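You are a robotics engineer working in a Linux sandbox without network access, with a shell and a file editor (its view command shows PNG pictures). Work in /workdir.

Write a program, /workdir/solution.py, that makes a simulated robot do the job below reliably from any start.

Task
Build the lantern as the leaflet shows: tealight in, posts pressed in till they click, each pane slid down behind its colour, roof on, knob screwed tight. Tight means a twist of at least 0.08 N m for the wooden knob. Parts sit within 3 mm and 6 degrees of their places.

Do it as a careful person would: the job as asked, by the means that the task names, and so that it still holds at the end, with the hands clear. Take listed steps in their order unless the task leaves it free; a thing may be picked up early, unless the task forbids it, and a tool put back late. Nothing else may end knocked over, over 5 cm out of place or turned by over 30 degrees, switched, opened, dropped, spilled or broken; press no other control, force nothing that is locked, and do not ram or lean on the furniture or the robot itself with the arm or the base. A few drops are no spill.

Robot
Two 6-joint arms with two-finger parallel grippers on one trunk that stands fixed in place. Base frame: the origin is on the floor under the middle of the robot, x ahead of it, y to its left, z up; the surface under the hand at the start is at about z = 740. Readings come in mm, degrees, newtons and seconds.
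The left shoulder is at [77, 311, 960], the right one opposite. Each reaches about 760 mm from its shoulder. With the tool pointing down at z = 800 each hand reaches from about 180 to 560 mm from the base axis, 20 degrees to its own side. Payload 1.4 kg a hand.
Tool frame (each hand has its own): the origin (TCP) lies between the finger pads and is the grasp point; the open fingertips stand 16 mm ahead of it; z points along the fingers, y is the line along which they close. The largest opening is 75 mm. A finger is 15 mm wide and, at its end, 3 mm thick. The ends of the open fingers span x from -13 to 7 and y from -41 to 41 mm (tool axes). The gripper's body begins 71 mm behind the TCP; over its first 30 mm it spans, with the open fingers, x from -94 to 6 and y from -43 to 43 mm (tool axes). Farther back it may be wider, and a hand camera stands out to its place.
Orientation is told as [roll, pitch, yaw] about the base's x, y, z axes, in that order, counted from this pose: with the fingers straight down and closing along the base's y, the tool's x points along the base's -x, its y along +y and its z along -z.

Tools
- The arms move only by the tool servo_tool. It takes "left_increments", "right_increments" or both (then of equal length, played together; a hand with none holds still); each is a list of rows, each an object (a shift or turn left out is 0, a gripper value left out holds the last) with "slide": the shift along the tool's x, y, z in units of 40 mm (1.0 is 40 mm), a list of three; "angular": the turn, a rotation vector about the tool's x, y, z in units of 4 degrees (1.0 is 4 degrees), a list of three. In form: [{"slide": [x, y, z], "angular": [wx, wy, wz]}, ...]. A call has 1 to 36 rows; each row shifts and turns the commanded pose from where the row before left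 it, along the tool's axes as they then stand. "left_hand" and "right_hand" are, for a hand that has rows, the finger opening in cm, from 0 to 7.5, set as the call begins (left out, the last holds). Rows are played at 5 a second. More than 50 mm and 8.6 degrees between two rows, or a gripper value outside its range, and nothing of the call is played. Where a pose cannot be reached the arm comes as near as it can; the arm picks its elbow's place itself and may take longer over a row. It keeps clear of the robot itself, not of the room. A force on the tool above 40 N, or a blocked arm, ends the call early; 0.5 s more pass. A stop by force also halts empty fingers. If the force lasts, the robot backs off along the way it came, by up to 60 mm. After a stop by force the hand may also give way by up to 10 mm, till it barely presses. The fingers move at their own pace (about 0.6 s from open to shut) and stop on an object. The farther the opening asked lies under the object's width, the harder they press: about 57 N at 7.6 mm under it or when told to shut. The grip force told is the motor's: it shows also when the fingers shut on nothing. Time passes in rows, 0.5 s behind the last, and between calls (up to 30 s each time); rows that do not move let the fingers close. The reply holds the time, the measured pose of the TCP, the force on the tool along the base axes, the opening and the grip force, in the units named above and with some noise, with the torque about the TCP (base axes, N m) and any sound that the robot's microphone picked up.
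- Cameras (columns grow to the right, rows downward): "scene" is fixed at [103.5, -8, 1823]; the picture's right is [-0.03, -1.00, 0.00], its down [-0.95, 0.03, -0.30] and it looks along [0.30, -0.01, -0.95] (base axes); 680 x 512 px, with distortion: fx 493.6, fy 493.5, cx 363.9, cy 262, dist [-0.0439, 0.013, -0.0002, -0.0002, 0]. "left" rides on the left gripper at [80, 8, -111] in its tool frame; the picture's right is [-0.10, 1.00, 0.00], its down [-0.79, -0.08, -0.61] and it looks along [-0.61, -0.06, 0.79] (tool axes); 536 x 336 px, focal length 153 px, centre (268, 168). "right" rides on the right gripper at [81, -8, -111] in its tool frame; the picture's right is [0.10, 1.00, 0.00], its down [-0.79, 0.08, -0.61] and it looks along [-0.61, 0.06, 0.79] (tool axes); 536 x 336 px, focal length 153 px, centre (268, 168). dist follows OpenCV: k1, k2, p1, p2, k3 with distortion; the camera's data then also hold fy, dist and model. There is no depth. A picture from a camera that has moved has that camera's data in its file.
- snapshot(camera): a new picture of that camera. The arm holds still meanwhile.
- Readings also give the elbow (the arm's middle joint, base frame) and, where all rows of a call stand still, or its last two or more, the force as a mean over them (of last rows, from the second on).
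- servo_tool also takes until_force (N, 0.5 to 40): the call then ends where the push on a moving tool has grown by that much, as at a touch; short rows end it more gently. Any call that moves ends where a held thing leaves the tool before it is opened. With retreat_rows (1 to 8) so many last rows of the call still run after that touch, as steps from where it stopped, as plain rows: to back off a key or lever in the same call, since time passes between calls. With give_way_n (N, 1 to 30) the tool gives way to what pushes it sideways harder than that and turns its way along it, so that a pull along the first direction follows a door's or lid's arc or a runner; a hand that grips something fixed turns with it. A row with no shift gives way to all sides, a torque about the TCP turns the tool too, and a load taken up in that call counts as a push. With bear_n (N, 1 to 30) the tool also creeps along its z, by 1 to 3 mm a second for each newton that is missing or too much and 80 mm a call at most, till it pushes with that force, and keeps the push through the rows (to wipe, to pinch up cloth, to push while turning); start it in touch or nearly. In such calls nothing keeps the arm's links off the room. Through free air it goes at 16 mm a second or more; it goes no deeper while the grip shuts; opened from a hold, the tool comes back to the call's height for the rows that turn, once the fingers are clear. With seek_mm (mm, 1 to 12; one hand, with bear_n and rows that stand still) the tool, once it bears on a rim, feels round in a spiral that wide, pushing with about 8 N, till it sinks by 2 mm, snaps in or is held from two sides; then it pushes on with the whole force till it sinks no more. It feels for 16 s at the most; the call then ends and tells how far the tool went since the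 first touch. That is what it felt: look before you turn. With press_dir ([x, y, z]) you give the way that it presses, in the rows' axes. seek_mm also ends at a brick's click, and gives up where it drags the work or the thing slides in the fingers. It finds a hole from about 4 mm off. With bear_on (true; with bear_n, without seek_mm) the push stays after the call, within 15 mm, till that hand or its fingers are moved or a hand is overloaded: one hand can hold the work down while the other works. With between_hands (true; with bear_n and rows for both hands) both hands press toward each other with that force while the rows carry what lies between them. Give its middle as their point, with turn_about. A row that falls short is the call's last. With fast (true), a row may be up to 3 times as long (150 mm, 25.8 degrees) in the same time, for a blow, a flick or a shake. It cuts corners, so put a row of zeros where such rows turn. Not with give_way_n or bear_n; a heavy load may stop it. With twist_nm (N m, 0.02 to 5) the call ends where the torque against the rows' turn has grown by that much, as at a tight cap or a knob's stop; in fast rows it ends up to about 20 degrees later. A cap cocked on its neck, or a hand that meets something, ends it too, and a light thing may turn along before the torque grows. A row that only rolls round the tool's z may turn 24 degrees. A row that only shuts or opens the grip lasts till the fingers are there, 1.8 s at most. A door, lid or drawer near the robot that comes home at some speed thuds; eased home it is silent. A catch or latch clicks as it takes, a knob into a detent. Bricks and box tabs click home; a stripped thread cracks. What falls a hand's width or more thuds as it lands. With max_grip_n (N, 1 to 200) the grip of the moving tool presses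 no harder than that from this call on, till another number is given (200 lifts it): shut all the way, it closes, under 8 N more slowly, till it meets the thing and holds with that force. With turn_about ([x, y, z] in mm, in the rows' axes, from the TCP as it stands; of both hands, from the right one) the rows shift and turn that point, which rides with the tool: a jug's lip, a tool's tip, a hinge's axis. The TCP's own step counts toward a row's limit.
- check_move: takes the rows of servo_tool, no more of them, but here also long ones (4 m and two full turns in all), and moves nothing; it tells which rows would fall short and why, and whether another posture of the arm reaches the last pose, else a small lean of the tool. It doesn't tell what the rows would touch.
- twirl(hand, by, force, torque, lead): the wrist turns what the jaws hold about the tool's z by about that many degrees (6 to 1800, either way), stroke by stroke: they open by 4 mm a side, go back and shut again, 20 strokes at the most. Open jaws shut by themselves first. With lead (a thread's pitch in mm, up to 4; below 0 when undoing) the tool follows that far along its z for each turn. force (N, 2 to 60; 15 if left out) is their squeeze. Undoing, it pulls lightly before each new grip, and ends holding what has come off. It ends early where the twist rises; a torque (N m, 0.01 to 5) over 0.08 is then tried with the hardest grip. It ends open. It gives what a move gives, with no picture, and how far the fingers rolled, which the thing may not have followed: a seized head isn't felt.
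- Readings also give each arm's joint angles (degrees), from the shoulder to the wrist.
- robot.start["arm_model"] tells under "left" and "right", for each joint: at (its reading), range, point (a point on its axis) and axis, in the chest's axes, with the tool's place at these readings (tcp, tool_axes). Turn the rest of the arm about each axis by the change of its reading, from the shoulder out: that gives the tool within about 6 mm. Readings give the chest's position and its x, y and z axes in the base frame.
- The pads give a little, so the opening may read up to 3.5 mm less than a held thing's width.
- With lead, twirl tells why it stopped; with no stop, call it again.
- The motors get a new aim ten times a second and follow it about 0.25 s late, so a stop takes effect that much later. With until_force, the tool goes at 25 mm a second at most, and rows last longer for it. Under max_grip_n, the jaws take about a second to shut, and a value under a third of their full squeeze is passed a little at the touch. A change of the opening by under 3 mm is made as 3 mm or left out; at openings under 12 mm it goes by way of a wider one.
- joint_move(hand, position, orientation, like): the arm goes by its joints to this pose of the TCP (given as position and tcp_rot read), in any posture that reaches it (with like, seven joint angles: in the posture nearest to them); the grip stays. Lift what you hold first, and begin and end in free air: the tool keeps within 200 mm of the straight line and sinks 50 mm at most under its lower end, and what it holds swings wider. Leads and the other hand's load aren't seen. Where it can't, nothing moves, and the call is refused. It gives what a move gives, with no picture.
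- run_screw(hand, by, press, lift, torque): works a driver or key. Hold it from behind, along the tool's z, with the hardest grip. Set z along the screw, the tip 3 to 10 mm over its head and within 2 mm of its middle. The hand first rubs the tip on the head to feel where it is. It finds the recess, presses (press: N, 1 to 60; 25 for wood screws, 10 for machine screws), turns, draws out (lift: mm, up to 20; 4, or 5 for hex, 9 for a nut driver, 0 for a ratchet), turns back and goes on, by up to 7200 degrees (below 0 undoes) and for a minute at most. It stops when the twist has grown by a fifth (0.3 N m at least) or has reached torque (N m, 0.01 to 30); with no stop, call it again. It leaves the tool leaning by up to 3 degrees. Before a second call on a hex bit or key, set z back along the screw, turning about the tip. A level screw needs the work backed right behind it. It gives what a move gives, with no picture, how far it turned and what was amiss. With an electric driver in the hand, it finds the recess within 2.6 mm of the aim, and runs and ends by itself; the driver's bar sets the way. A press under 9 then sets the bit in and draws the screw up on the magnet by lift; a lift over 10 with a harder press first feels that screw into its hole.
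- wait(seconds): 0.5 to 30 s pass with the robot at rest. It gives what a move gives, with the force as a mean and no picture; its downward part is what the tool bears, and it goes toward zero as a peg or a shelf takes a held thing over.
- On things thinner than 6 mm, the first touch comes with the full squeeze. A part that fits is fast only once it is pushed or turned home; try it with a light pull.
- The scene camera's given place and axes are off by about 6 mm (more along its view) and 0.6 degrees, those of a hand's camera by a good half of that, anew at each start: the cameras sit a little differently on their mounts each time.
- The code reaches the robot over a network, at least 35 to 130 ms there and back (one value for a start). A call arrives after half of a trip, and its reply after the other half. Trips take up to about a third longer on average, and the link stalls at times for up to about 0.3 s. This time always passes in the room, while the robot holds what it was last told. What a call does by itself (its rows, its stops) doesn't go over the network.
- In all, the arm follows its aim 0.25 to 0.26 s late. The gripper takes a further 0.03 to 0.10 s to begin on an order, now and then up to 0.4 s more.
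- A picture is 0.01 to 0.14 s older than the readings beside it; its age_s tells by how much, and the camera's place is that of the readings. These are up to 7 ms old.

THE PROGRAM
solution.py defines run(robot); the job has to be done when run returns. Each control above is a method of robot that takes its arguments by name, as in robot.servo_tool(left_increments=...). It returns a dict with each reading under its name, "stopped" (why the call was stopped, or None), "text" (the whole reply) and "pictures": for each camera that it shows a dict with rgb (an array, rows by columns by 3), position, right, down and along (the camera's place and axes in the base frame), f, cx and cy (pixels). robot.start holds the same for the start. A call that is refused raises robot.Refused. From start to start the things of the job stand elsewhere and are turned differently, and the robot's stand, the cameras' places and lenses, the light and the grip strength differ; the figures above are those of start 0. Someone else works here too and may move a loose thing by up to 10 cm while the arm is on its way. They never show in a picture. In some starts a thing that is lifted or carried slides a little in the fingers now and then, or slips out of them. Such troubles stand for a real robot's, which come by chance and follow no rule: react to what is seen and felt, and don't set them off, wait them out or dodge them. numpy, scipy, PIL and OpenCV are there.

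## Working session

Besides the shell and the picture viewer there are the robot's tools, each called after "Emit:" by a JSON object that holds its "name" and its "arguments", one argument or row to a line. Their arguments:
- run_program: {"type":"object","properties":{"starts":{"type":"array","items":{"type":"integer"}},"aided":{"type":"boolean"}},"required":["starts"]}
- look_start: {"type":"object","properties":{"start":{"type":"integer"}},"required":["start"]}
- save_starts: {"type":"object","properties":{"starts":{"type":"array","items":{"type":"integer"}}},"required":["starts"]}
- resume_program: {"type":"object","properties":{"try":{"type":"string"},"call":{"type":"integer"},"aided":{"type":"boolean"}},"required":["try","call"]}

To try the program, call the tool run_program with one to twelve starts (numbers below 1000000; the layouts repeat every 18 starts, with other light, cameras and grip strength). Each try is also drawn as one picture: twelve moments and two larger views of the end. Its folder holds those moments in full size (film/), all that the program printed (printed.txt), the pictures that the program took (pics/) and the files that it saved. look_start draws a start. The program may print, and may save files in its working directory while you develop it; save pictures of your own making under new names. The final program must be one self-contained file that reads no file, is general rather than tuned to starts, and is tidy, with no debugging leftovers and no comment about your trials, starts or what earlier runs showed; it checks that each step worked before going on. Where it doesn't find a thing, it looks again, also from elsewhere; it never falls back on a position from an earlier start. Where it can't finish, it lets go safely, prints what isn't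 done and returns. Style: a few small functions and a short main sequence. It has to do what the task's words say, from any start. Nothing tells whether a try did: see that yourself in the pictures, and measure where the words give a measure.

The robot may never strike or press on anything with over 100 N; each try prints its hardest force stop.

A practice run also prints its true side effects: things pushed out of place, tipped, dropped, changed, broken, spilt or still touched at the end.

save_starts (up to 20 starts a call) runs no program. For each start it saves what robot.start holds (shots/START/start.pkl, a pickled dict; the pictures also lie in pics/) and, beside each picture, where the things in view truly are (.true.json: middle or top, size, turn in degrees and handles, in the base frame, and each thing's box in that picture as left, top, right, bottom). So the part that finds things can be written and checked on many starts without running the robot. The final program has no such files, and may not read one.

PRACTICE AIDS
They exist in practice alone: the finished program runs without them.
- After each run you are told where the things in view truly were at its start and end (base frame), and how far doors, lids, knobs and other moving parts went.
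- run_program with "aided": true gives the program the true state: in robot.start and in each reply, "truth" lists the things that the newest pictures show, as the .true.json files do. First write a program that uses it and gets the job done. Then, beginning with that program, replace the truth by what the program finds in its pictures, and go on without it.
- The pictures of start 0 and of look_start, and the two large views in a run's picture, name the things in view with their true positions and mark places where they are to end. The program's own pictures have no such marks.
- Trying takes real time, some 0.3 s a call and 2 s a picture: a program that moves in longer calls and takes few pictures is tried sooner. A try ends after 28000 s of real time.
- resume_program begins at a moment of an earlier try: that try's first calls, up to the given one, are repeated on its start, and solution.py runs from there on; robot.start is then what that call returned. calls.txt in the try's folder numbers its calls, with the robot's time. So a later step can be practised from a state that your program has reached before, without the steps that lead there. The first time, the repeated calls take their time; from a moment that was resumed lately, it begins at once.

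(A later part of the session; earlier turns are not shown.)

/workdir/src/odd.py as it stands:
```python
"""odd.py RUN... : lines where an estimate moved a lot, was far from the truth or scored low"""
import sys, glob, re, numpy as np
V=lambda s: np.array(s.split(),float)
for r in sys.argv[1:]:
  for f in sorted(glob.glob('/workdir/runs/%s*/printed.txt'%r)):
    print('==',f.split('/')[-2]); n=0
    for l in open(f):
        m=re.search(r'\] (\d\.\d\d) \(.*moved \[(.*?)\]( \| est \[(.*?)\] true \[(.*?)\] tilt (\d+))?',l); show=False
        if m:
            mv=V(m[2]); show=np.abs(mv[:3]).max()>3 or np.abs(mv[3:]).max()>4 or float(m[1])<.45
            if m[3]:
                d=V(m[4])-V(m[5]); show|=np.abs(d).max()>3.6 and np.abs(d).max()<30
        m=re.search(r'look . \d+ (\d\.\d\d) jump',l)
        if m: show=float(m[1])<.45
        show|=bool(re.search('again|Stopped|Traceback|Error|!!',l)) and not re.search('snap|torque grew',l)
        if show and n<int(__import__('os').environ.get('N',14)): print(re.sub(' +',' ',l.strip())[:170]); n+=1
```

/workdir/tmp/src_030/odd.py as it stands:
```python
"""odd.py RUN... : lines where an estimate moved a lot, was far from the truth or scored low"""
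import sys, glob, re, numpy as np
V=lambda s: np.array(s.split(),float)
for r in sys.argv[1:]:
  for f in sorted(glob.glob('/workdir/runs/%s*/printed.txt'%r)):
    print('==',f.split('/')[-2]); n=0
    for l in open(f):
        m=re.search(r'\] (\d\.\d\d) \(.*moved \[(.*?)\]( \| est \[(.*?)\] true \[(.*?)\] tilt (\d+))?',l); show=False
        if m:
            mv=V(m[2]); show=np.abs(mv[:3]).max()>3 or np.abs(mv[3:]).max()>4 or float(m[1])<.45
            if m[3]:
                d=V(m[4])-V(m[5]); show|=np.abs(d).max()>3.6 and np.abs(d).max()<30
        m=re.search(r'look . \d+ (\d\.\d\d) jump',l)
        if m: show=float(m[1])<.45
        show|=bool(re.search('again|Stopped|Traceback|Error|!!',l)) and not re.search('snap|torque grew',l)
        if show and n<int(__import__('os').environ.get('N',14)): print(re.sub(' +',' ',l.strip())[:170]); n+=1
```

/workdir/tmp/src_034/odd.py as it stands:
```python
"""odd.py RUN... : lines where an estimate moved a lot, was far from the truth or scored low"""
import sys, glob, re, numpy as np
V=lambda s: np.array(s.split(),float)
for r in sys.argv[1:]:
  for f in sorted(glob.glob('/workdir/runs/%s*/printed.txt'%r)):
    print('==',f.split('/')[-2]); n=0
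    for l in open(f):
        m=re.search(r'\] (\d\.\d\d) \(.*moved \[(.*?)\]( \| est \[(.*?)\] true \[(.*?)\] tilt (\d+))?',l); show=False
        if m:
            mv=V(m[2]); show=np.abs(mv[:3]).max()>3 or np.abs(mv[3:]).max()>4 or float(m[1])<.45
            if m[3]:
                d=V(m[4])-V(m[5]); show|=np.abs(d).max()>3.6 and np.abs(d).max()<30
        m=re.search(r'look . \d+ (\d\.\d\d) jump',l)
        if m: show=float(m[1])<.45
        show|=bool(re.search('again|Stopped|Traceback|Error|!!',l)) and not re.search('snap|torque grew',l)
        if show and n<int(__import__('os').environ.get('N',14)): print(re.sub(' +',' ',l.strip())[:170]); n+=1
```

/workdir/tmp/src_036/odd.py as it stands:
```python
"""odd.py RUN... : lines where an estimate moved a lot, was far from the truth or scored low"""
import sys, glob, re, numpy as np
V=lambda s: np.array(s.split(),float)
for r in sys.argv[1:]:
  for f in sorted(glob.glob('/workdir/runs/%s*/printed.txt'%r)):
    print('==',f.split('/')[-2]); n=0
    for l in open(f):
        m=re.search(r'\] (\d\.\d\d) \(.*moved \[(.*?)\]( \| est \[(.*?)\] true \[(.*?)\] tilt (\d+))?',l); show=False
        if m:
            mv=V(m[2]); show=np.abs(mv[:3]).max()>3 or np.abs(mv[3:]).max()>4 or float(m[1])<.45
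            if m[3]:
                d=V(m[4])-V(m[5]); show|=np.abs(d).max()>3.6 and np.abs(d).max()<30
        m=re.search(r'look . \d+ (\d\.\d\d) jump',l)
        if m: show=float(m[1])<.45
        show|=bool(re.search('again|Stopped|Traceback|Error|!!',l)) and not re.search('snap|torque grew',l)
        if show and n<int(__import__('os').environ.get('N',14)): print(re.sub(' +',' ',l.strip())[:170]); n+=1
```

Emit:
{"name": "run_program", "arguments": {
  "starts": [64,65,66,67,68,69,70,71,72,73,74,75],
  "aided": true
}}

```text
start 64: the program ran to its end; ended at 954 s after 617 calls; force stops 0; side effects: none; picture: runs/041_start64/film.png
truly, at the start (base frame, mm): beeswax tealight middle [572.0, -417.0, 747.0], turned 124.0 degrees; red glass pane middle [442.0, -265.0, 798.0], turned -90.0 degrees; blue glass pane middle [542.0, -150.0, 798.0], turned -90.0 degrees; yellow glass pane middle [442.0, -155.0, 798.0], turned -90.0 degrees; green glass pane middle [542.0, -260.0, 798.0], turned -90.0 degrees; lantern roof middle [449.0, 230.0, 777.0], turned -82.0 degrees; grooved lantern post middle [553.0, 325.0, 807.0], turned -90.0 degrees; grooved lantern post middle [553.0, 265.0, 807.0], turned -90.0 degrees; grooved lantern post middle [553.0, 205.0, 807.0], turned -90.0 degrees; grooved lantern post middle [553.0, 145.0, 807.0], turned -90.0 degrees; wooden knob middle [503.0, 444.0, 753.0], turned 98.0 degrees; purple moon cloth middle [418.0, 605.0, 763.0], its own corners [[350.0, 643.0, 740.0], [337.0, 532.0, 741.0], [557.0, 514.0, 740.0], [476.0, 714.0, 740.0]], 38% lying open
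truly, at the end (base frame, mm): red glass pane middle [446.0, 7.0, 818.0], turned -90.0 degrees; blue glass pane middle [489.0, -37.0, 818.0], turned -180.0 degrees; lantern roof middle [489.0, 7.0, 891.0], turned -89.0 degrees; grooved lantern post middle [446.0, 52.0, 814.0], turned -90.0 degrees; grooved lantern post middle [445.0, -36.0, 814.0], turned -90.0 degrees; grooved lantern post middle [533.0, -37.0, 814.0], turned 180.0 degrees; wooden knob middle [489.0, 7.0, 927.0], turned 91.0 degrees; slate lantern base middle [489.0, 7.0, 759.0], turned -90.0 degrees; lantern board middle [487.0, 9.0, 752.0], turned -90.0 degrees; lantern leaflet middle [724.0, 13.0, 873.0], turned -88.0 degrees
]     fingers l 40 -> 40.0 0.0
[611 946s]     look l 140 0.93 jump [ 0.3 -0.1 -0.3  0.1  0.   0. ] base [ 3.  -2.4 -0.9]
[614 949s]     look l 141 0.97 jump [ 0.7  0.2 -0.4  0.   0.   0.1] base [ 3.  -2.4 -0.9]
[615 949s]     look r 142 0.77 jump [ 0.1  0.2  0.1 -0.   0.   0. ] base [ 2.2 -2.2 -0.3]
[615 949s]      at_home knob [141, 142] 0.69 () moved [1.3 1.3 0.1 0.  0.  0. ] | est [  3.4  -0.9 157.8] true [  4.  -3. 158.] tilt 0
The lantern is built.
[615 949s]     swing lack 0.79 2 [ -0.3  29.  191.7]
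[616 950s]     swing l [  1.7  29.8 231. ] yaw 5 lean 39 lag [ 1.9  0.8 -0.7]
[617 954s]     swing l [-69.7 190.5 200.2] yaw -64 lean 56 lag [0.3 0.5 0.2]
[617 954s] END cpu 52 wall 1576

start 65: the program ran to its end; ended at 941 s after 693 calls; force stops 0; side effects: none; picture: runs/041_start65/film.png
truly, at the start (base frame, mm): beeswax tealight middle [567.0, -467.0, 747.0], turned -112.0 degrees; red glass pane middle [442.0, -265.0, 798.0], turned -90.0 degrees; blue glass pane middle [542.0, -150.0, 798.0], turned -90.0 degrees; yellow glass pane middle [442.0, -155.0, 798.0], turned -90.0 degrees; green glass pane middle [542.0, -260.0, 798.0], turned -90.0 degrees; lantern roof middle [449.0, 230.0, 777.0], turned -82.0 degrees; grooved lantern post middle [553.0, 325.0, 807.0], turned -90.0 degrees; grooved lantern post middle [553.0, 265.0, 807.0], turned -90.0 degrees; grooved lantern post middle [553.0, 205.0, 807.0], turned -90.0 degrees; grooved lantern post middle [553.0, 145.0, 807.0], turned -90.0 degrees; wooden knob middle [496.0, 343.0, 762.0], turned 116.0 degrees; purple moon cloth middle [418.0, 605.0, 763.0], its own corners [[350.0, 643.0, 740.0], [337.0, 532.0, 741.0], [557.0, 514.0, 740.0], [476.0, 714.0, 740.0]], 38% lying open
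truly, at the end (base frame, mm): red glass pane middle [442.0, 8.0, 818.0], turned -90.0 degrees; blue glass pane middle [486.0, -36.0, 818.0], turned -180.0 degrees; lantern roof middle [486.0, 9.0, 891.0], turned 1.0 degrees; grooved lantern post middle [442.0, 53.0, 814.0], turned -91.0 degrees; grooved lantern post middle [442.0, -35.0, 814.0], turned -91.0 degrees; grooved lantern post middle [530.0, 53.0, 814.0], turned -90.0 degrees; grooved lantern post middle [530.0, -35.0, 814.0], turned -90.0 degrees; wooden knob middle [486.0, 9.0, 927.0], turned -165.0 degrees; slate lantern base middle [486.0, 9.0, 759.0], turned -90.0 degrees; lantern board middle [486.0, 9.0, 752.0], turned -90.0 degrees; lantern leaflet middle [727.0, 56.0, 873.0], turned -91.0 degrees
gers l 40 -> 39.8 0.0
[687 934s]     look l 164 0.94 jump [ 0.1 -0.2 -0.3  0.   0.   0. ] base [ 0.5 -1.  -0.3]
[690 936s]     look l 165 0.96 jump [ 0.7  0.4  0.2 -0.   0.   0. ] base [ 0.5 -1.  -0.3]
[691 936s]     look r 166 0.78 jump [-0.1  0.2  0.4 -0.  -0.  -0. ] base [ 1.1 -1.3 -0.5]
[691 936s]      at_home knob [165, 166] 0.66 () moved [-0.9  1.   0.4 -0.2 -0.   0. ] | est [  0.1  -0.3 158.2] true [  1.  -1. 158.] tilt 0
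The lantern is built.
[691 936s]     swing lack 0.91 2 [ -3.   24.3 190.5]
[692 938s]     swing l [ -2.9  25.  229.6] yaw 7 lean 41 lag [ 0.3  0.7 -0.9]
[693 941s]     swing l [-73.7 189.6 199.4] yaw -64 lean 56 lag [-3.6 -0.2 -0.7]
[693 941s] END cpu 61 wall 1592

start 66: the program ran to its end; ended at 980 s after 637 calls; force stops 0; side effects: none; picture: runs/041_start66/film.png
truly, at the start (base frame, mm): beeswax tealight middle [413.0, -453.0, 747.0], turned -86.0 degrees; red glass pane middle [442.0, -265.0, 798.0], turned -90.0 degrees; blue glass pane middle [542.0, -150.0, 798.0], turned -90.0 degrees; yellow glass pane middle [442.0, -155.0, 798.0], turned -90.0 degrees; green glass pane middle [542.0, -260.0, 798.0], turned -90.0 degrees; lantern roof middle [449.0, 230.0, 777.0], turned -82.0 degrees; grooved lantern post middle [553.0, 325.0, 807.0], turned -90.0 degrees; grooved lantern post middle [553.0, 265.0, 807.0], turned -90.0 degrees; grooved lantern post middle [553.0, 205.0, 807.0], turned -90.0 degrees; grooved lantern post middle [553.0, 145.0, 807.0], turned -90.0 degrees; wooden knob middle [493.0, 391.0, 762.0], turned 45.0 degrees; purple moon cloth middle [418.0, 605.0, 763.0], its own corners [[350.0, 643.0, 740.0], [337.0, 532.0, 741.0], [557.0, 514.0, 740.0], [476.0, 714.0, 740.0]], 38% lying open
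truly, at the end (base frame, mm): red glass pane middle [443.0, 9.0, 818.0], turned -90.0 degrees; blue glass pane middle [486.0, -34.0, 818.0], turned 180.0 degrees; lantern roof middle [487.0, 10.0, 891.0], turned -90.0 degrees; grooved lantern post middle [442.0, 53.0, 814.0], turned -90.0 degrees; grooved lantern post middle [442.0, -35.0, 814.0], turned -90.0 degrees; grooved lantern post middle [530.0, -35.0, 814.0], turned 180.0 degrees; wooden knob middle [487.0, 10.0, 927.0], turned -168.0 degrees; slate lantern base middle [486.0, 9.0, 759.0], turned -90.0 degrees; lantern board middle [486.0, 9.0, 752.0], turned -90.0 degrees; lantern leaflet middle [719.0, 85.0, 873.0], turned -91.0 degrees
   fingers l 40 -> 40.0 0.1
[631 972s]     look l 148 0.87 jump [ 0.4 -0.2 -0.2  0.   0.   0. ] base [ 0.6 -0.5 -0.2]
[634 974s]     look l 149 0.94 jump [ 0.7 -0.3 -0.4  0.1  0.1  0.1] base [ 0.6 -0.5 -0.2]
[635 974s]     look r 150 0.79 jump [0.  0.1 0.1 0.  0.  0. ] base [ 0.7 -0.9 -0.2]
[635 974s]      at_home knob [149, 150] 0.76 () moved [ 0.5  1.8  0.3 -0.1 -0.   0. ] | est [  1.2   1.  158.1] true [  2.   0. 158.] tilt 0
The lantern is built.
[635 974s]     swing lack 0.92 2 [ -3.4  24.7 190.8]
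[636 976s]     swing l [ -2.3  24.2 231. ] yaw 4 lean 40 lag [ 1.1 -0.4  0.2]
[637 980s]     swing l [-71.1 190.2 198. ] yaw -64 lean 55 lag [-1.   0.2 -2.1]
[637 980s] END cpu 72 wall 1593

start 67: the program ran to its end; ended at 948 s after 616 calls; force stops 0; side effects: none; picture: runs/041_start67/film.png
truly, at the start (base frame, mm): beeswax tealight middle [525.0, -355.0, 756.0], turned -90.0 degrees; red glass pane middle [442.0, -265.0, 798.0], turned -90.0 degrees; blue glass pane middle [542.0, -150.0, 798.0], turned -90.0 degrees; yellow glass pane middle [442.0, -155.0, 798.0], turned -90.0 degrees; green glass pane middle [542.0, -260.0, 798.0], turned -90.0 degrees; lantern roof middle [449.0, 230.0, 777.0], turned -82.0 degrees; grooved lantern post middle [553.0, 325.0, 807.0], turned -90.0 degrees; grooved lantern post middle [553.0, 265.0, 807.0], turned -90.0 degrees; grooved lantern post middle [553.0, 205.0, 807.0], turned -90.0 degrees; grooved lantern post middle [553.0, 145.0, 807.0], turned -90.0 degrees; wooden knob middle [505.0, 380.0, 766.0], turned -90.0 degrees; slate lantern base middle [485.0, 10.0, 759.0], turned -90.0 degrees; purple moon cloth middle [418.0, 605.0, 763.0], its own corners [[350.0, 643.0, 740.0], [337.0, 532.0, 741.0], [557.0, 514.0, 740.0], [476.0, 714.0, 740.0]], 38% lying open; lantern board middle [485.0, 10.0, 752.0], turned -90.0 degrees
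truly, at the end (base frame, mm): red glass pane middle [443.0, 7.0, 818.0], turned -90.0 degrees; blue glass pane middle [488.0, -36.0, 818.0], turned 180.0 degrees; lantern roof middle [487.0, 8.0, 891.0], turned -179.0 degrees; grooved lantern post middle [443.0, 52.0, 814.0], turned -90.0 degrees; grooved lantern post middle [443.0, -36.0, 814.0], turned -90.0 degrees; grooved lantern post middle [531.0, -36.0, 814.0], turned -90.0 degrees; wooden knob middle [487.0, 8.0, 927.0], turned -45.0 degrees; slate lantern base middle [487.0, 8.0, 759.0], turned -90.0 degrees; lantern board middle [486.0, 9.0, 752.0], turned -90.0 degrees; lantern leaflet middle [721.0, 62.0, 873.0], turned -91.0 degrees
gers l 40 -> 40.0 0.1
[610 940s]     look l 140 0.94 jump [ 0.8 -0.4 -0.6  0.1  0.1  0.1] base [ 0.3 -1.1 -0.3]
[613 942s]     look l 141 0.97 jump [ 0.4  0.2 -0.1 -0.   0.   0. ] base [ 0.3 -1.1 -0.3]
[614 942s]     look r 142 0.78 jump [ 0.   0.2  0.1 -0.   0.   0. ] base [ 1.1 -2.1 -0.4]
[614 942s]      at_home knob [141, 142] 0.79 () moved [ 0.1  1.5  0.1 -0.1 -0.   0. ] | est [  1.2  -0.6 157.9] true [  2.  -2. 158.] tilt 0
The lantern is built.
[614 942s]     swing lack 1.30 2 [ -5.1  24.6 186.6]
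[615 944s]     swing l [ -4.8  24.2 225.1] yaw 5 lean 41 lag [ 0.3 -0.3 -1.4]
[616 948s]     swing l [-70.9 191.  199.7] yaw -64 lean 55 lag [-1.   1.  -0.2]
[616 948s] END cpu 55 wall 1565

start 68: the program ran to its end; ended at 885 s after 606 calls; force stops 0; side effects: none; picture: runs/041_start68/film.png
truly, at the start (base frame, mm): beeswax tealight middle [542.0, -376.0, 756.0], turned 125.0 degrees; red glass pane middle [442.0, -265.0, 798.0], turned -90.0 degrees; blue glass pane middle [542.0, -150.0, 798.0], turned -90.0 degrees; yellow glass pane middle [442.0, -155.0, 798.0], turned -90.0 degrees; green glass pane middle [542.0, -260.0, 798.0], turned -90.0 degrees; lantern roof middle [449.0, 230.0, 777.0], turned -82.0 degrees; grooved lantern post middle [553.0, 325.0, 807.0], turned -90.0 degrees; grooved lantern post middle [553.0, 265.0, 807.0], turned -90.0 degrees; grooved lantern post middle [553.0, 205.0, 807.0], turned -90.0 degrees; grooved lantern post middle [553.0, 145.0, 807.0], turned -90.0 degrees; wooden knob middle [498.0, 350.0, 762.0], turned -66.0 degrees; purple moon cloth middle [418.0, 605.0, 763.0], its own corners [[350.0, 643.0, 740.0], [337.0, 532.0, 741.0], [557.0, 514.0, 740.0], [476.0, 714.0, 740.0]], 38% lying open
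truly, at the end (base frame, mm): red glass pane middle [444.0, 9.0, 818.0], turned -90.0 degrees; blue glass pane middle [488.0, -35.0, 818.0], turned -179.0 degrees; lantern roof middle [488.0, 9.0, 891.0], turned -89.0 degrees; grooved lantern post middle [444.0, 53.0, 814.0], turned -90.0 degrees; grooved lantern post middle [444.0, -35.0, 814.0], turned -90.0 degrees; grooved lantern post middle [532.0, -35.0, 814.0], turned -90.0 degrees; wooden knob middle [488.0, 9.0, 927.0], turned -152.0 degrees; slate lantern base middle [488.0, 9.0, 759.0], turned -90.0 degrees; lantern board middle [487.0, 10.0, 752.0], turned -90.0 degrees; lantern leaflet middle [712.0, 8.0, 873.0], turned -91.0 degrees
ingers l 40 -> 39.8 0.1
[600 877s]     look l 140 0.97 jump [ 1.   0.  -0.6  0.   0.1  0.1] base [ 1.  -0.   0.2]
[603 879s]     look l 141 0.98 jump [ 0.   0.1  0.  -0.   0.  -0. ] base [ 1.2 -0.1  0.3]
[604 879s]     look r 142 0.75 jump [-0.   0.1  0.  -0.  -0.   0. ] base [ 1.3 -0.5  0.1]
[604 879s]      at_home knob [141, 142] 0.66 () moved [ 1.3  1.1  0.7  0.  -0.  -0. ] | est [  2.6   0.6 158.4] true [  3.  -1. 158.] tilt 0
The lantern is built.
[604 879s]     swing lack 0.75 2 [ -4.9  32.2 191.4]
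[605 881s]     swing l [ -4.2  32.6 232.1] yaw 17 lean 37 lag [0.7 0.5 0.6]
[606 885s]     swing l [-71.3 190.6 199.1] yaw -65 lean 56 lag [-1.3  0.6 -0.9]
[606 885s] END cpu 50 wall 1441

start 69: the program ran to its end; ended at 890 s after 603 calls; force stops 0; side effects: none; picture: runs/041_start69/film.png
truly, at the start (base frame, mm): beeswax tealight middle [438.0, -445.0, 747.0], turned -28.0 degrees; red glass pane middle [442.0, -265.0, 798.0], turned -90.0 degrees; blue glass pane middle [542.0, -150.0, 798.0], turned -90.0 degrees; yellow glass pane middle [442.0, -155.0, 798.0], turned -90.0 degrees; green glass pane middle [542.0, -260.0, 798.0], turned -90.0 degrees; lantern roof middle [447.0, 247.0, 777.0], turned 101.0 degrees; grooved lantern post middle [553.0, 325.0, 807.0], turned -90.0 degrees; grooved lantern post middle [553.0, 265.0, 807.0], turned -90.0 degrees; grooved lantern post middle [553.0, 205.0, 807.0], turned -90.0 degrees; grooved lantern post middle [553.0, 145.0, 807.0], turned -90.0 degrees; wooden knob middle [502.0, 437.0, 753.0], turned -177.0 degrees; purple moon cloth middle [418.0, 605.0, 763.0], its own corners [[350.0, 643.0, 740.0], [337.0, 532.0, 741.0], [557.0, 514.0, 740.0], [476.0, 714.0, 740.0]], 38% lying open
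truly, at the end (base frame, mm): red glass pane middle [443.0, 8.0, 818.0], turned -90.0 degrees; blue glass pane middle [487.0, -36.0, 818.0], turned 180.0 degrees; green glass pane middle [487.0, 52.0, 818.0], turned 180.0 degrees; lantern roof middle [487.0, 9.0, 891.0], turned 1.0 degrees; grooved lantern post middle [443.0, 53.0, 814.0], turned -90.0 degrees; grooved lantern post middle [442.0, -35.0, 814.0], turned -90.0 degrees; grooved lantern post middle [531.0, 52.0, 814.0], turned -89.0 degrees; grooved lantern post middle [530.0, -36.0, 814.0], turned -90.0 degrees; wooden knob middle [487.0, 9.0, 927.0], turned -168.0 degrees; slate lantern base middle [487.0, 9.0, 759.0], turned -90.0 degrees; lantern board middle [486.0, 9.0, 752.0], turned -90.0 degrees; lantern leaflet middle [722.0, 31.0, 873.0], turned -90.0 degrees
gers l 40 -> 39.9 0.0
[597 882s]     look l 140 0.93 jump [ 0.4 -0.3 -0.4  0.1  0.1  0.1] base [ 1.5 -1.1 -1. ]
[600 885s]     look l 141 0.97 jump [ 0.4  0.1 -0.1 -0.  -0.  -0. ] base [ 1.5 -1.1 -1. ]
[601 885s]     look r 142 0.75 jump [-0.1  0.2  0.1 -0.   0.   0. ] base [ 0.8 -1.6 -0.7]
[601 885s]      at_home knob [141, 142] 0.70 () moved [ 0.5  1.4  0.  -0.  -0.   0. ] | est [  1.3  -0.2 157.8] true [  2.  -1. 158.] tilt 0
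The lantern is built.
[601 885s]     swing lack 0.77 2 [ -1.8  30.5 193.1]
[602 886s]     swing l [ -0.4  29.6 231.4] yaw 5 lean 39 lag [ 1.4 -0.9 -1.6]
[603 890s]     swing l [-70.6 190.2 197.6] yaw -64 lean 55 lag [-0.6  0.2 -2.5]
[603 890s] END cpu 52 wall 1476

start 70: the program ran to its end; ended at 939 s after 663 calls; force stops 0; side effects: none; picture: runs/041_start70/film.png
truly, at the start (base frame, mm): beeswax tealight middle [476.0, -462.0, 747.0], turned 174.0 degrees; red glass pane middle [442.0, -265.0, 798.0], turned -90.0 degrees; blue glass pane middle [542.0, -150.0, 798.0], turned -90.0 degrees; yellow glass pane middle [442.0, -155.0, 798.0], turned -90.0 degrees; green glass pane middle [542.0, -260.0, 798.0], turned -90.0 degrees; lantern roof middle [449.0, 230.0, 777.0], turned -82.0 degrees; grooved lantern post middle [553.0, 325.0, 807.0], turned -90.0 degrees; grooved lantern post middle [553.0, 265.0, 807.0], turned -90.0 degrees; grooved lantern post middle [553.0, 205.0, 807.0], turned -90.0 degrees; grooved lantern post middle [553.0, 145.0, 807.0], turned -90.0 degrees; wooden knob middle [505.0, 380.0, 766.0], turned -90.0 degrees; purple moon cloth middle [418.0, 605.0, 763.0], its own corners [[350.0, 643.0, 740.0], [337.0, 532.0, 741.0], [557.0, 514.0, 740.0], [476.0, 714.0, 740.0]], 38% lying open
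truly, at the end (base frame, mm): red glass pane middle [442.0, 10.0, 818.0], turned -90.0 degrees; blue glass pane middle [486.0, -33.0, 818.0], turned 180.0 degrees; lantern roof middle [486.0, 10.0, 891.0], turned -89.0 degrees; grooved lantern post middle [442.0, 54.0, 814.0], turned -91.0 degrees; grooved lantern post middle [442.0, -34.0, 814.0], turned -90.0 degrees; grooved lantern post middle [530.0, -34.0, 814.0], turned -90.0 degrees; wooden knob middle [486.0, 10.0, 927.0], turned -72.0 degrees; slate lantern base middle [486.0, 10.0, 759.0], turned -90.0 degrees; lantern board middle [486.0, 10.0, 752.0], turned -90.0 degrees; lantern leaflet middle [716.0, 0.0, 873.0], turned -88.0 degrees
gers l 40 -> 39.9 0.1
[657 931s]     look l 152 0.94 jump [ 0.1 -0.1 -0.2  0.   0.   0. ] base [-1.3  1.6  1.7]
[660 933s]     look l 153 0.97 jump [ 0.3  0.4  0.3 -0.1  0.   0. ] base [-1.3  1.6  1.7]
[661 933s]     look r 154 0.79 jump [ 0.   0.1  0.1 -0.   0.  -0. ] base [ 0.5 -0.4 -0. ]
[661 933s]      at_home knob [153, 154] 0.68 () moved [-0.1  0.8  0.4 -0.   0.  -0. ] | est [  0.4   0.4 158.2] true [  1.   0. 158.] tilt 0
The lantern is built.
[661 933s]     swing lack 1.09 2 [ -5.4  23.5 189. ]
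[662 935s]     swing l [ -4.7  23.8 228.9] yaw 8 lean 40 lag [ 0.7  0.3 -0.2]
[663 939s]     swing l [-73.  192.1 199.6] yaw -64 lean 55 lag [-3.   2.2 -0.4]
[663 939s] END cpu 56 wall 1513

start 71: the program ran to its end; ended at 970 s after 637 calls; force stops 0; side effects: none; picture: runs/041_start71/film.png
truly, at the start (base frame, mm): beeswax tealight middle [534.0, -398.0, 754.0], turned -126.0 degrees; red glass pane middle [442.0, -265.0, 798.0], turned -90.0 degrees; blue glass pane middle [542.0, -150.0, 798.0], turned -90.0 degrees; yellow glass pane middle [442.0, -155.0, 798.0], turned -90.0 degrees; green glass pane middle [542.0, -260.0, 798.0], turned -90.0 degrees; lantern roof middle [449.0, 230.0, 777.0], turned -82.0 degrees; grooved lantern post middle [553.0, 325.0, 807.0], turned -90.0 degrees; grooved lantern post middle [553.0, 265.0, 807.0], turned -90.0 degrees; grooved lantern post middle [553.0, 205.0, 807.0], turned -90.0 degrees; grooved lantern post middle [553.0, 145.0, 807.0], turned -90.0 degrees; wooden knob middle [494.0, 429.0, 753.0], turned 33.0 degrees; purple moon cloth middle [418.0, 605.0, 763.0], its own corners [[350.0, 643.0, 740.0], [337.0, 532.0, 741.0], [557.0, 514.0, 740.0], [476.0, 714.0, 740.0]], 38% lying open
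truly, at the end (base frame, mm): red glass pane middle [442.0, 10.0, 818.0], turned -90.0 degrees; blue glass pane middle [485.0, -35.0, 818.0], turned 180.0 degrees; lantern roof middle [486.0, 10.0, 891.0], turned -89.0 degrees; grooved lantern post middle [442.0, 54.0, 814.0], turned -91.0 degrees; grooved lantern post middle [442.0, -34.0, 814.0], turned -90.0 degrees; grooved lantern post middle [530.0, -35.0, 814.0], turned -91.0 degrees; wooden knob middle [486.0, 10.0, 927.0], turned -166.0 degrees; slate lantern base middle [486.0, 10.0, 759.0], turned -90.0 degrees; lantern board middle [486.0, 10.0, 752.0], turned -90.0 degrees; lantern leaflet middle [718.0, 4.0, 873.0], turned -91.0 degrees
  fingers l 40 -> 40.0 0.1
[631 961s]     look l 148 0.92 jump [ 0.2  0.  -0.1  0.  -0.   0. ] base [ 0.3  0.4 -0.4]
[634 963s]     look l 149 0.97 jump [-0.3  0.1 -0.1 -0.  -0.  -0. ] base [ 0.5  0.3 -0.3]
[635 963s]     look r 150 0.83 jump [ 0. -0.  0. -0.  0.  0.] base [ 0.8  0.7 -0.3]
[635 963s]      at_home knob [149, 150] 0.76 () moved [-0.3  0.2  0.6  0.   0.   0. ] | est [  0.5   0.9 158.4] true [  1.   0. 158.] tilt 0
The lantern is built.
[635 963s]     swing lack 0.84 2 [ -5.5  25.5 190.8]
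[636 965s]     swing l [ -4.7  25.3 228.9] yaw 22 lean 38 lag [-0.1  0.5 -2.2]
[637 970s]     swing l [-71.9 191.2 199.8] yaw -64 lean 55 lag [-2.   1.3 -0.1]
[637 970s] END cpu 72 wall 1568

start 72: the program ran to its end; ended at 948 s after 617 calls; force stops 0; side effects: none; picture: runs/041_start72/film.png
truly, at the start (base frame, mm): beeswax tealight middle [429.0, -436.0, 747.0], turned -18.0 degrees; red glass pane middle [392.0, -265.0, 798.0], turned -90.0 degrees; blue glass pane middle [492.0, -150.0, 798.0], turned -90.0 degrees; yellow glass pane middle [392.0, -155.0, 798.0], turned -90.0 degrees; green glass pane middle [492.0, -260.0, 798.0], turned -90.0 degrees; lantern roof middle [399.0, 230.0, 777.0], turned -82.0 degrees; grooved lantern post middle [503.0, 325.0, 807.0], turned -90.0 degrees; grooved lantern post middle [503.0, 265.0, 807.0], turned -90.0 degrees; grooved lantern post middle [503.0, 205.0, 807.0], turned -90.0 degrees; grooved lantern post middle [503.0, 145.0, 807.0], turned -90.0 degrees; wooden knob middle [455.0, 380.0, 766.0], turned -90.0 degrees; purple moon cloth middle [368.0, 605.0, 763.0], its own corners [[300.0, 643.0, 740.0], [287.0, 532.0, 741.0], [507.0, 514.0, 740.0], [426.0, 714.0, 740.0]], 38% lying open; slate lantern base middle [435.0, 10.0, 759.0], turned -90.0 degrees; lantern board middle [435.0, 10.0, 752.0], turned -90.0 degrees; lantern leaflet middle [675.0, 49.0, 873.0], turned -92.0 degrees
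truly, at the end (base frame, mm): red glass pane middle [394.0, 9.0, 818.0], turned -90.0 degrees; blue glass pane middle [438.0, -35.0, 818.0], turned -180.0 degrees; lantern roof middle [438.0, 9.0, 891.0], turned 0.0 degrees; grooved lantern post middle [394.0, 53.0, 814.0], turned -90.0 degrees; grooved lantern post middle [394.0, -35.0, 814.0], turned -90.0 degrees; grooved lantern post middle [482.0, -35.0, 814.0], turned 180.0 degrees; wooden knob middle [438.0, 9.0, 927.0], turned -61.0 degrees; slate lantern base middle [438.0, 9.0, 759.0], turned -90.0 degrees; lantern board middle [437.0, 9.0, 752.0], turned -90.0 degrees; lantern leaflet middle [675.0, 49.0, 873.0], turned -92.0 degrees
gers l 40 -> 40.0 0.1
[611 940s]     look l 140 0.93 jump [ 0.3 -0.2 -0.3  0.   0.   0. ] base [ 1.1 -0.6 -0.3]
[614 942s]     look l 141 0.96 jump [ 0.6  0.1  0.  -0.   0.   0.1] base [ 1.1 -0.6 -0.3]
[615 942s]     look r 142 0.80 jump [-0.1  0.2  0.1 -0.  -0.   0. ] base [ 1.3 -1.2 -0.2]
[615 942s]      at_home knob [141, 142] 0.75 () moved [ 0.5  1.3 -0.3 -0.1  0.   0. ] | est [  1.8   0.1 157.5] true [  3.  -1. 158.] tilt 0
The lantern is built.
[615 942s]     swing lack 1.07 2 [ -3.8  25.7 188.7]
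[616 944s]     swing l [ -4.1  24.7 229. ] yaw 3 lean 40 lag [-0.3 -1.1  0.4]
[617 948s]     swing l [-70.8 190.3 199.4] yaw -64 lean 55 lag [-0.7  0.3 -0.7]
[617 948s] END cpu 53 wall 1530

start 73: the program ran to its end; ended at 1311 s after 816 calls; force stops 2, the hardest at 40 N; side effects: none; picture: runs/041_start73/film.png
truly, at the start (base frame, mm): beeswax tealight middle [540.0, -383.0, 756.0], turned -108.0 degrees; red glass pane middle [442.0, -265.0, 798.0], turned -90.0 degrees; blue glass pane middle [542.0, -150.0, 798.0], turned -90.0 degrees; yellow glass pane middle [442.0, -155.0, 798.0], turned -90.0 degrees; green glass pane middle [542.0, -260.0, 798.0], turned -90.0 degrees; lantern roof middle [449.0, 230.0, 777.0], turned -82.0 degrees; grooved lantern post middle [553.0, 325.0, 807.0], turned -90.0 degrees; grooved lantern post middle [553.0, 265.0, 807.0], turned -90.0 degrees; grooved lantern post middle [553.0, 205.0, 807.0], turned -90.0 degrees; grooved lantern post middle [553.0, 145.0, 807.0], turned -90.0 degrees; wooden knob middle [496.0, 403.0, 762.0], turned 90.0 degrees; purple moon cloth middle [418.0, 605.0, 763.0], its own corners [[350.0, 643.0, 740.0], [337.0, 532.0, 741.0], [557.0, 514.0, 740.0], [476.0, 714.0, 740.0]], 38% lying open
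truly, at the end (base frame, mm): red glass pane middle [442.0, 9.0, 818.0], turned -90.0 degrees; blue glass pane middle [485.0, -35.0, 818.0], turned -180.0 degrees; yellow glass pane middle [530.0, 10.0, 818.0], turned -90.0 degrees; green glass pane middle [486.0, 54.0, 818.0], turned -180.0 degrees; lantern roof middle [277.0, -26.0, 776.0], turned 98.0 degrees; grooved lantern post middle [442.0, 54.0, 814.0], turned -90.0 degrees; grooved lantern post middle [442.0, -34.0, 814.0], turned -90.0 degrees; grooved lantern post middle [530.0, 54.0, 814.0], turned -90.0 degrees; grooved lantern post middle [530.0, -34.0, 814.0], turned -90.0 degrees; wooden knob middle [246.0, -30.0, 755.0], turned 107.0 degrees; slate lantern base middle [486.0, 10.0, 759.0], turned -90.0 degrees; lantern board middle [485.0, 10.0, 752.0], turned -90.0 degrees; lantern leaflet middle [711.0, 23.0, 873.0], turned -91.0 degrees
.3  0.  -0.1 -0. ] base [ 0.2  0.2 -0. ]
[813 1286s]    spot knob 207 True [ 45.2 329.   -1.4  -0.8  91.    1.4] [48.1 38.6 23.9 21.2 25.  23.5 27.  55.2]
[814 1289s]     swing l [ 77.8 320.2  43.2] yaw -31 lean 10 lag [0.3 1.2 3.1]
[815 1289s]     look l 208 0.72 jump [ 0.1  0.2  0.  -0.   0.1 -0. ] base [ 0.6 -0.4  0. ]
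[815 1289s]    spot knob 208 True [  66.    74.4  -11.8  124.7    5.2 -127. ] [39.8 47.1 26.4 36.1 25.6 55.9 53.3]
[815 1289s]   plan knob inf  cpu 180
no grip takes the knob to its place; trying again
Stopped, as the knob could not be fitted. Not fitted: knob.
[816 1311s]     swing l [-67.7 190.3 201.3] yaw -65 lean 55 lag [2.3 0.3 1.3]
[816 1311s] END cpu 197 wall 1901

start 74: the program ran to its end; ended at 923 s after 659 calls; force stops 0; side effects: none; picture: runs/041_start74/film.png
truly, at the start (base frame, mm): beeswax tealight middle [510.0, -380.0, 756.0], turned -113.0 degrees; red glass pane middle [442.0, -265.0, 798.0], turned -90.0 degrees; blue glass pane middle [542.0, -150.0, 798.0], turned -90.0 degrees; yellow glass pane middle [442.0, -155.0, 798.0], turned -90.0 degrees; green glass pane middle [542.0, -260.0, 798.0], turned -90.0 degrees; lantern roof middle [434.0, 234.0, 777.0], turned -61.0 degrees; grooved lantern post middle [553.0, 325.0, 807.0], turned -90.0 degrees; grooved lantern post middle [553.0, 265.0, 807.0], turned -90.0 degrees; grooved lantern post middle [553.0, 205.0, 807.0], turned -90.0 degrees; grooved lantern post middle [553.0, 145.0, 807.0], turned -90.0 degrees; wooden knob middle [505.0, 380.0, 766.0], turned -90.0 degrees; purple moon cloth middle [418.0, 605.0, 763.0], its own corners [[350.0, 643.0, 740.0], [337.0, 532.0, 741.0], [557.0, 514.0, 740.0], [476.0, 714.0, 740.0]], 38% lying open
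truly, at the end (base frame, mm): red glass pane middle [442.0, 11.0, 818.0], turned -90.0 degrees; blue glass pane middle [485.0, -34.0, 818.0], turned 180.0 degrees; green glass pane middle [486.0, 55.0, 818.0], turned 180.0 degrees; lantern roof middle [486.0, 10.0, 891.0], turned -179.0 degrees; grooved lantern post middle [442.0, 54.0, 814.0], turned -89.0 degrees; grooved lantern post middle [442.0, -34.0, 814.0], turned -90.0 degrees; grooved lantern post middle [530.0, 54.0, 814.0], turned -90.0 degrees; grooved lantern post middle [529.0, -34.0, 814.0], turned -89.0 degrees; wooden knob middle [486.0, 10.0, 927.0], turned -44.0 degrees; slate lantern base middle [486.0, 10.0, 759.0], turned -90.0 degrees; lantern board middle [485.0, 10.0, 752.0], turned -90.0 degrees; lantern leaflet middle [724.0, 57.0, 873.0], turned -92.0 degrees
14s]     fingers l 40 -> 39.9 0.0
[653 914s]     look l 157 0.94 jump [ 0.3 -0.2 -0.3  0.1  0.1  0.1] base [0.1 0.2 0.4]
[656 917s]     look l 158 0.97 jump [ 0.7 -0.1 -0.1  0.1  0.1  0.1] base [0.1 0.2 0.4]
[657 917s]     look r 159 0.79 jump [ 0.  0.  0. -0.  0.  0.] base [ 0.5 -1.1 -0.3]
[657 917s]      at_home knob [158, 159] 0.71 () moved [-0.3  2.6  0.9 -0.   0.   0. ] | est [  0.2   1.5 158.6] true [  1.   0. 158.] tilt 0
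The lantern is built.
[657 917s]     swing lack 0.86 2 [ -2.8  25.8 190.6]
[658 919s]     swing l [ -4.7  27.9 230.5] yaw 8 lean 41 lag [-1.9  2.1 -0. ]
[659 923s]     swing l [-71.1 191.5 198.9] yaw -64 lean 55 lag [-1.1  1.5 -1.1]
[659 923s] END cpu 60 wall 1496

start 75: the program ran to its end; ended at 963 s after 652 calls; force stops 0; side effects: none; picture: runs/041_start75/film.png
truly, at the start (base frame, mm): beeswax tealight middle [511.0, -470.0, 747.0], turned -77.0 degrees; red glass pane middle [442.0, -265.0, 798.0], turned -90.0 degrees; blue glass pane middle [542.0, -150.0, 798.0], turned -90.0 degrees; yellow glass pane middle [442.0, -155.0, 798.0], turned -90.0 degrees; green glass pane middle [542.0, -260.0, 798.0], turned -90.0 degrees; lantern roof middle [449.0, 230.0, 777.0], turned -82.0 degrees; grooved lantern post middle [553.0, 325.0, 807.0], turned -90.0 degrees; grooved lantern post middle [553.0, 265.0, 807.0], turned -90.0 degrees; grooved lantern post middle [553.0, 205.0, 807.0], turned -90.0 degrees; grooved lantern post middle [553.0, 145.0, 807.0], turned -90.0 degrees; wooden knob middle [461.0, 455.0, 753.0], turned -53.0 degrees; purple moon cloth middle [418.0, 605.0, 763.0], its own corners [[350.0, 643.0, 740.0], [337.0, 532.0, 741.0], [557.0, 514.0, 740.0], [476.0, 714.0, 740.0]], 38% lying open
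truly, at the end (base frame, mm): red glass pane middle [444.0, 10.0, 818.0], turned -90.0 degrees; blue glass pane middle [487.0, -35.0, 818.0], turned -180.0 degrees; lantern roof middle [487.0, 9.0, 891.0], turned -89.0 degrees; grooved lantern post middle [443.0, 53.0, 814.0], turned -91.0 degrees; grooved lantern post middle [443.0, -35.0, 814.0], turned -90.0 degrees; grooved lantern post middle [531.0, -35.0, 814.0], turned -90.0 degrees; wooden knob middle [487.0, 9.0, 927.0], turned 60.0 degrees; slate lantern base middle [487.0, 9.0, 759.0], turned -90.0 degrees; lantern board middle [486.0, 9.0, 752.0], turned -90.0 degrees; lantern leaflet middle [717.0, 10.0, 873.0], turned -91.0 degrees
56s]     fingers l 40 -> 40.0 0.1
[646 956s]     look l 152 0.91 jump [ 0.3 -0.2 -0.3  0.1  0.1  0.1] base [ 1.3 -0.4  0.4]
[649 958s]     look l 153 0.96 jump [ 1.1 -0.2 -0.4  0.1  0.1  0.1] base [ 1.3 -0.4  0.4]
[650 958s]     look r 154 0.78 jump [0. 0. 0. 0. 0. 0.] base [ 1.2 -1.8 -0.7]
[650 958s]      at_home knob [153, 154] 0.82 () moved [ 0.1  2.5  0.4  0.1  0.  -0. ] | est [  1.4   0.7 158.1] true [  2.  -1. 158.] tilt 0
The lantern is built.
[650 958s]     swing lack 0.85 2 [ -2.   24.  191.5]
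[651 960s]     swing l [  0.2  23.7 230.1] yaw 9 lean 41 lag [ 2.  -0.3 -1.4]
[652 963s]     swing l [-70.7 191.6 198.8] yaw -65 lean 56 lag [-0.8  1.6 -1.1]
[652 963s] END cpu 73 wall 1581
```

```bash
cd /workdir; N=30 python src/odd.py 041 | cut -c1-170 | head -120; grep -n "===== roof" runs/041_start73/printed.txt
```

```text
== 041_start64
[236 270s] watch red pane [66, 67] 0.69 (0.39 0.69) moved [ 2.5 0. 4.6 0.2 -2.7 -0.2] | est [-46.4 1. 163.3] true [-46. 0. 163.] tilt 2
[437 506s] look l 120 0.00 jump [0. 0. 0. 0. 0. 0.] base [ 0.6 -0.8 -0.3]
[440 509s] look l 122 0.00 jump [0. 0. 0. 0. 0. 0.] base [ 0.5 -0.9 -0.4]
[452 527s] look l 124 0.00 jump [0. 0. 0. 0. 0. 0.] base [ 0.5 -1. -0.5]
== 041_start65
[520 542s] look l 144 0.00 jump [0. 0. 0. 0. 0. 0.] base [ 0. -0.4 -0.1]
[523 544s] look l 146 0.00 jump [0. 0. 0. 0. 0. 0.] base [ 0.4 -0.8 -0.3]
[535 563s] look l 148 0.00 jump [0. 0. 0. 0. 0. 0.] base [ 0.5 -1. -0.3]
== 041_start66
[468 560s] look l 128 0.00 jump [0. 0. 0. 0. 0. 0.] base [0.7 1.7 0. ]
[471 562s] look l 130 0.00 jump [0. 0. 0. 0. 0. 0.] base [ 0.7 0.8 -0.2]
[482 581s] look l 132 0.00 jump [0. 0. 0. 0. 0. 0.] base [ 0.6 0.2 -0.3]
== 041_start67
[399 479s] look l 108 0.40 jump [-0.2 -0.6 -0.1 0.1 -0. -0.1] base [-0.3 -0.3 -0.1]
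[417 499s] look l 112 0.00 jump [0. 0. 0. 0. 0. 0.] base [ 0.6 -0.3 -0.3]
== 041_start68
== 041_start69
[183 198s] confirm post [53] 0.89 (0.89 0.90) moved [-0.1 0.7 -0.8 -0.1 0.4 0. ] | est [ 66.4 316.9 34.2] true [ 68. 315. 38.] tilt 0
[399 444s] look l 108 0.00 jump [0. 0. 0. 0. 0. 0.] base [-0.3 -0.2 -0.1]
[437 489s] look l 120 0.00 jump [0. 0. 0. 0. 0. 0.] base [ 0.5 0.2 -0.3]
[440 491s] look l 122 0.00 jump [0. 0. 0. 0. 0. 0.] base [ 0.4 -0.3 -0.3]
[451 510s] look l 124 0.00 jump [0. 0. 0. 0. 0. 0.] base [ 0.3 -0.6 -0.3]
== 041_start70
[142 154s] confirm post [43] 0.88 (0.88 0.89) moved [-0.3 0. -2.2 -0. -0. 0.1] | est [ 66.6 256.3 33.5] true [ 68. 255. 38.] tilt 0
[150 162s] watch post [45] 0.67 (0.67 0.67) moved [-0.3 -0.4 -0.4 0.3 0.1 -0.5] | est [ 63.6 256.7 87.7] true [ 68. 256. 90.] tilt 1
[354 385s] watch green pane [96, 97] 0.56 (0.27 0.56) moved [ 7.5 -0. 8.9 -0.1 -9.7 0. ] | est [ 1.7 43.1 154.4] true [ 2. 42. 154.] tilt 10
the green pane sits askew in the fingers; trying again
[406 449s] watch green pane [108, 109] 0.66 (0.48 0.66) moved [-1. -0.1 3.1 -0. -3.4 0.1] | est [ 2.6 43.7 166.2] true [ 2. 43. 166.] tilt 3
== 041_start71
[27 37s] confirm tealight [12] 0.90 (0.90 0.90) moved [-1.8 -1.8 3.1 -0.6 -0.4 0.1] | est [ 51.2 -409.7 -17.8] true [ 49. -408. -15.] tilt 21
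[230 263s] watch red pane [66, 67] 0.68 (0.51 0.68) moved [ 6.6 0.2 8.7 0. -2.1 0.1] | est [-44.1 1.1 159.5] true [-44. -1. 159.] tilt 2
[312 361s] watch blue pane [86, 87] 0.63 (0.34 0.63) moved [ 8.4 0.3 13.4 -0.1 -6.9 0.3] | est [ 1.7 -44.8 150.1] true [ 1. -46. 150.] tilt 6
== 041_start72
[28 37s] confirm tealight [12] 0.88 (0.88 0.92) moved [ 3.2 0.3 -0.1 0.5 -0.2 0.2] | est [ -2.8 -445.7 -21.8] true [ -6. -446. -22.] tilt 0
[196 222s] watch post [56, 57] 0.53 (0.42 0.53) moved [-3.4 -0.2 -1.9 0.1 -0.7 -0.2] | est [-45.9 42.3 85.6] true [-45. 42. 84.] tilt 0
== 041_start73
the knob is not on its stud; trying again
no grip takes the knob to its place; trying again
[702 1079s] confirm knob [166] 0.33 (0.33 0.33) moved [ 0.5 -4.3 -3.3 -0.3 -0.3 0.1] | est [ 7.1 75.3 -9. ] true [-26. 20. 162.] tilt 5
the knob is not where it was; trying again
[747 1166s] confirm knob [184] 0.35 (0.18 0.35) moved [ -7.8 -27.6 -9.6 -7.3 -1.6 4.2] | est [-59.3 53.5 -3.9] true [-168. -10. -14.] tilt 131
the knob is not where it was; trying again
[753 1176s] !! stopped in row 4 (left hand): the force on the tool passed its limit at 40 N (the readings are from after the stop); the commanded pose is now the measured
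[756 1181s] !! stopped in row 4 (left hand): the force on the tool passed its limit at 40 N (the readings are from after the stop); the commanded pose is now the measured
no grip takes the knob to its place; trying again
no grip takes the knob to its place; trying again
Stopped, as the knob could not be fitted. Not fitted: knob.
== 041_start74
[58 65s] at_home tealight [20, 21] 0.92 () moved [ 1.7 -0.5 3.2 -1.5 -8.1 -0.1] | est [ 1.7 -0.2 5.4] true [ 2. -1. 5.] tilt 9
the tealight does not sit in its place; trying again
[70 76s] confirm tealight [26] 0.66 (0.49 0.66) moved [ 2.7 0.5 -0.1 0.1 -4.2 0.2] | est [2. 0.6 6.6] true [ 2. -1. 5.] tilt 9
[219 227s] confirm post [66] 0.85 (0.85 0.89) moved [ 0.1 0.4 -2.3 -0. 0.1 -0. ] | est [ 67.3 316.1 33.4] true [ 68. 315. 38.] tilt 0
[227 235s] watch post [68] 0.72 (0.58 0.72) moved [-3.6 -0.5 0.8 0.1 -4.3 -0.2] | est [ 67.7 315.3 89.3] true [ 67. 315. 90.] tilt 1
[457 487s] look l 127 0.40 jump [-0.1 0.2 -0.1 -0. 0. 0. ] base [ 0.8 -0. 0.1]
== 041_start75
[456 502s] watch knob [125] 0.36 (0.36 0.39) moved [-0. -0.1 -0.1 0. 0. -0. ] | est [-54.9 199.7 1.4] true [-53. 199. 3.] tilt 92
[476 530s] confirm knob [128] 0.91 (0.63 0.91) moved [-7.4 0.8 0.4 -0.9 -0. 1.2] | est [-59.6 201.2 -7.9] true [-59. 200. -7.] tilt 90
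[489 546s] look l 132 0.00 jump [0. 0. 0. 0. 0. 0.] base [0.2 0. 0.4]
[492 548s] look l 134 0.00 jump [0. 0. 0. 0. 0. 0.] base [ 0.3 -0.2 0.2]
[504 564s] look l 136 0.00 jump [0. 0. 0. 0. 0. 0.] base [ 0.4 -0.4 0. ]
427:[385 445s] ===== roof 9
```

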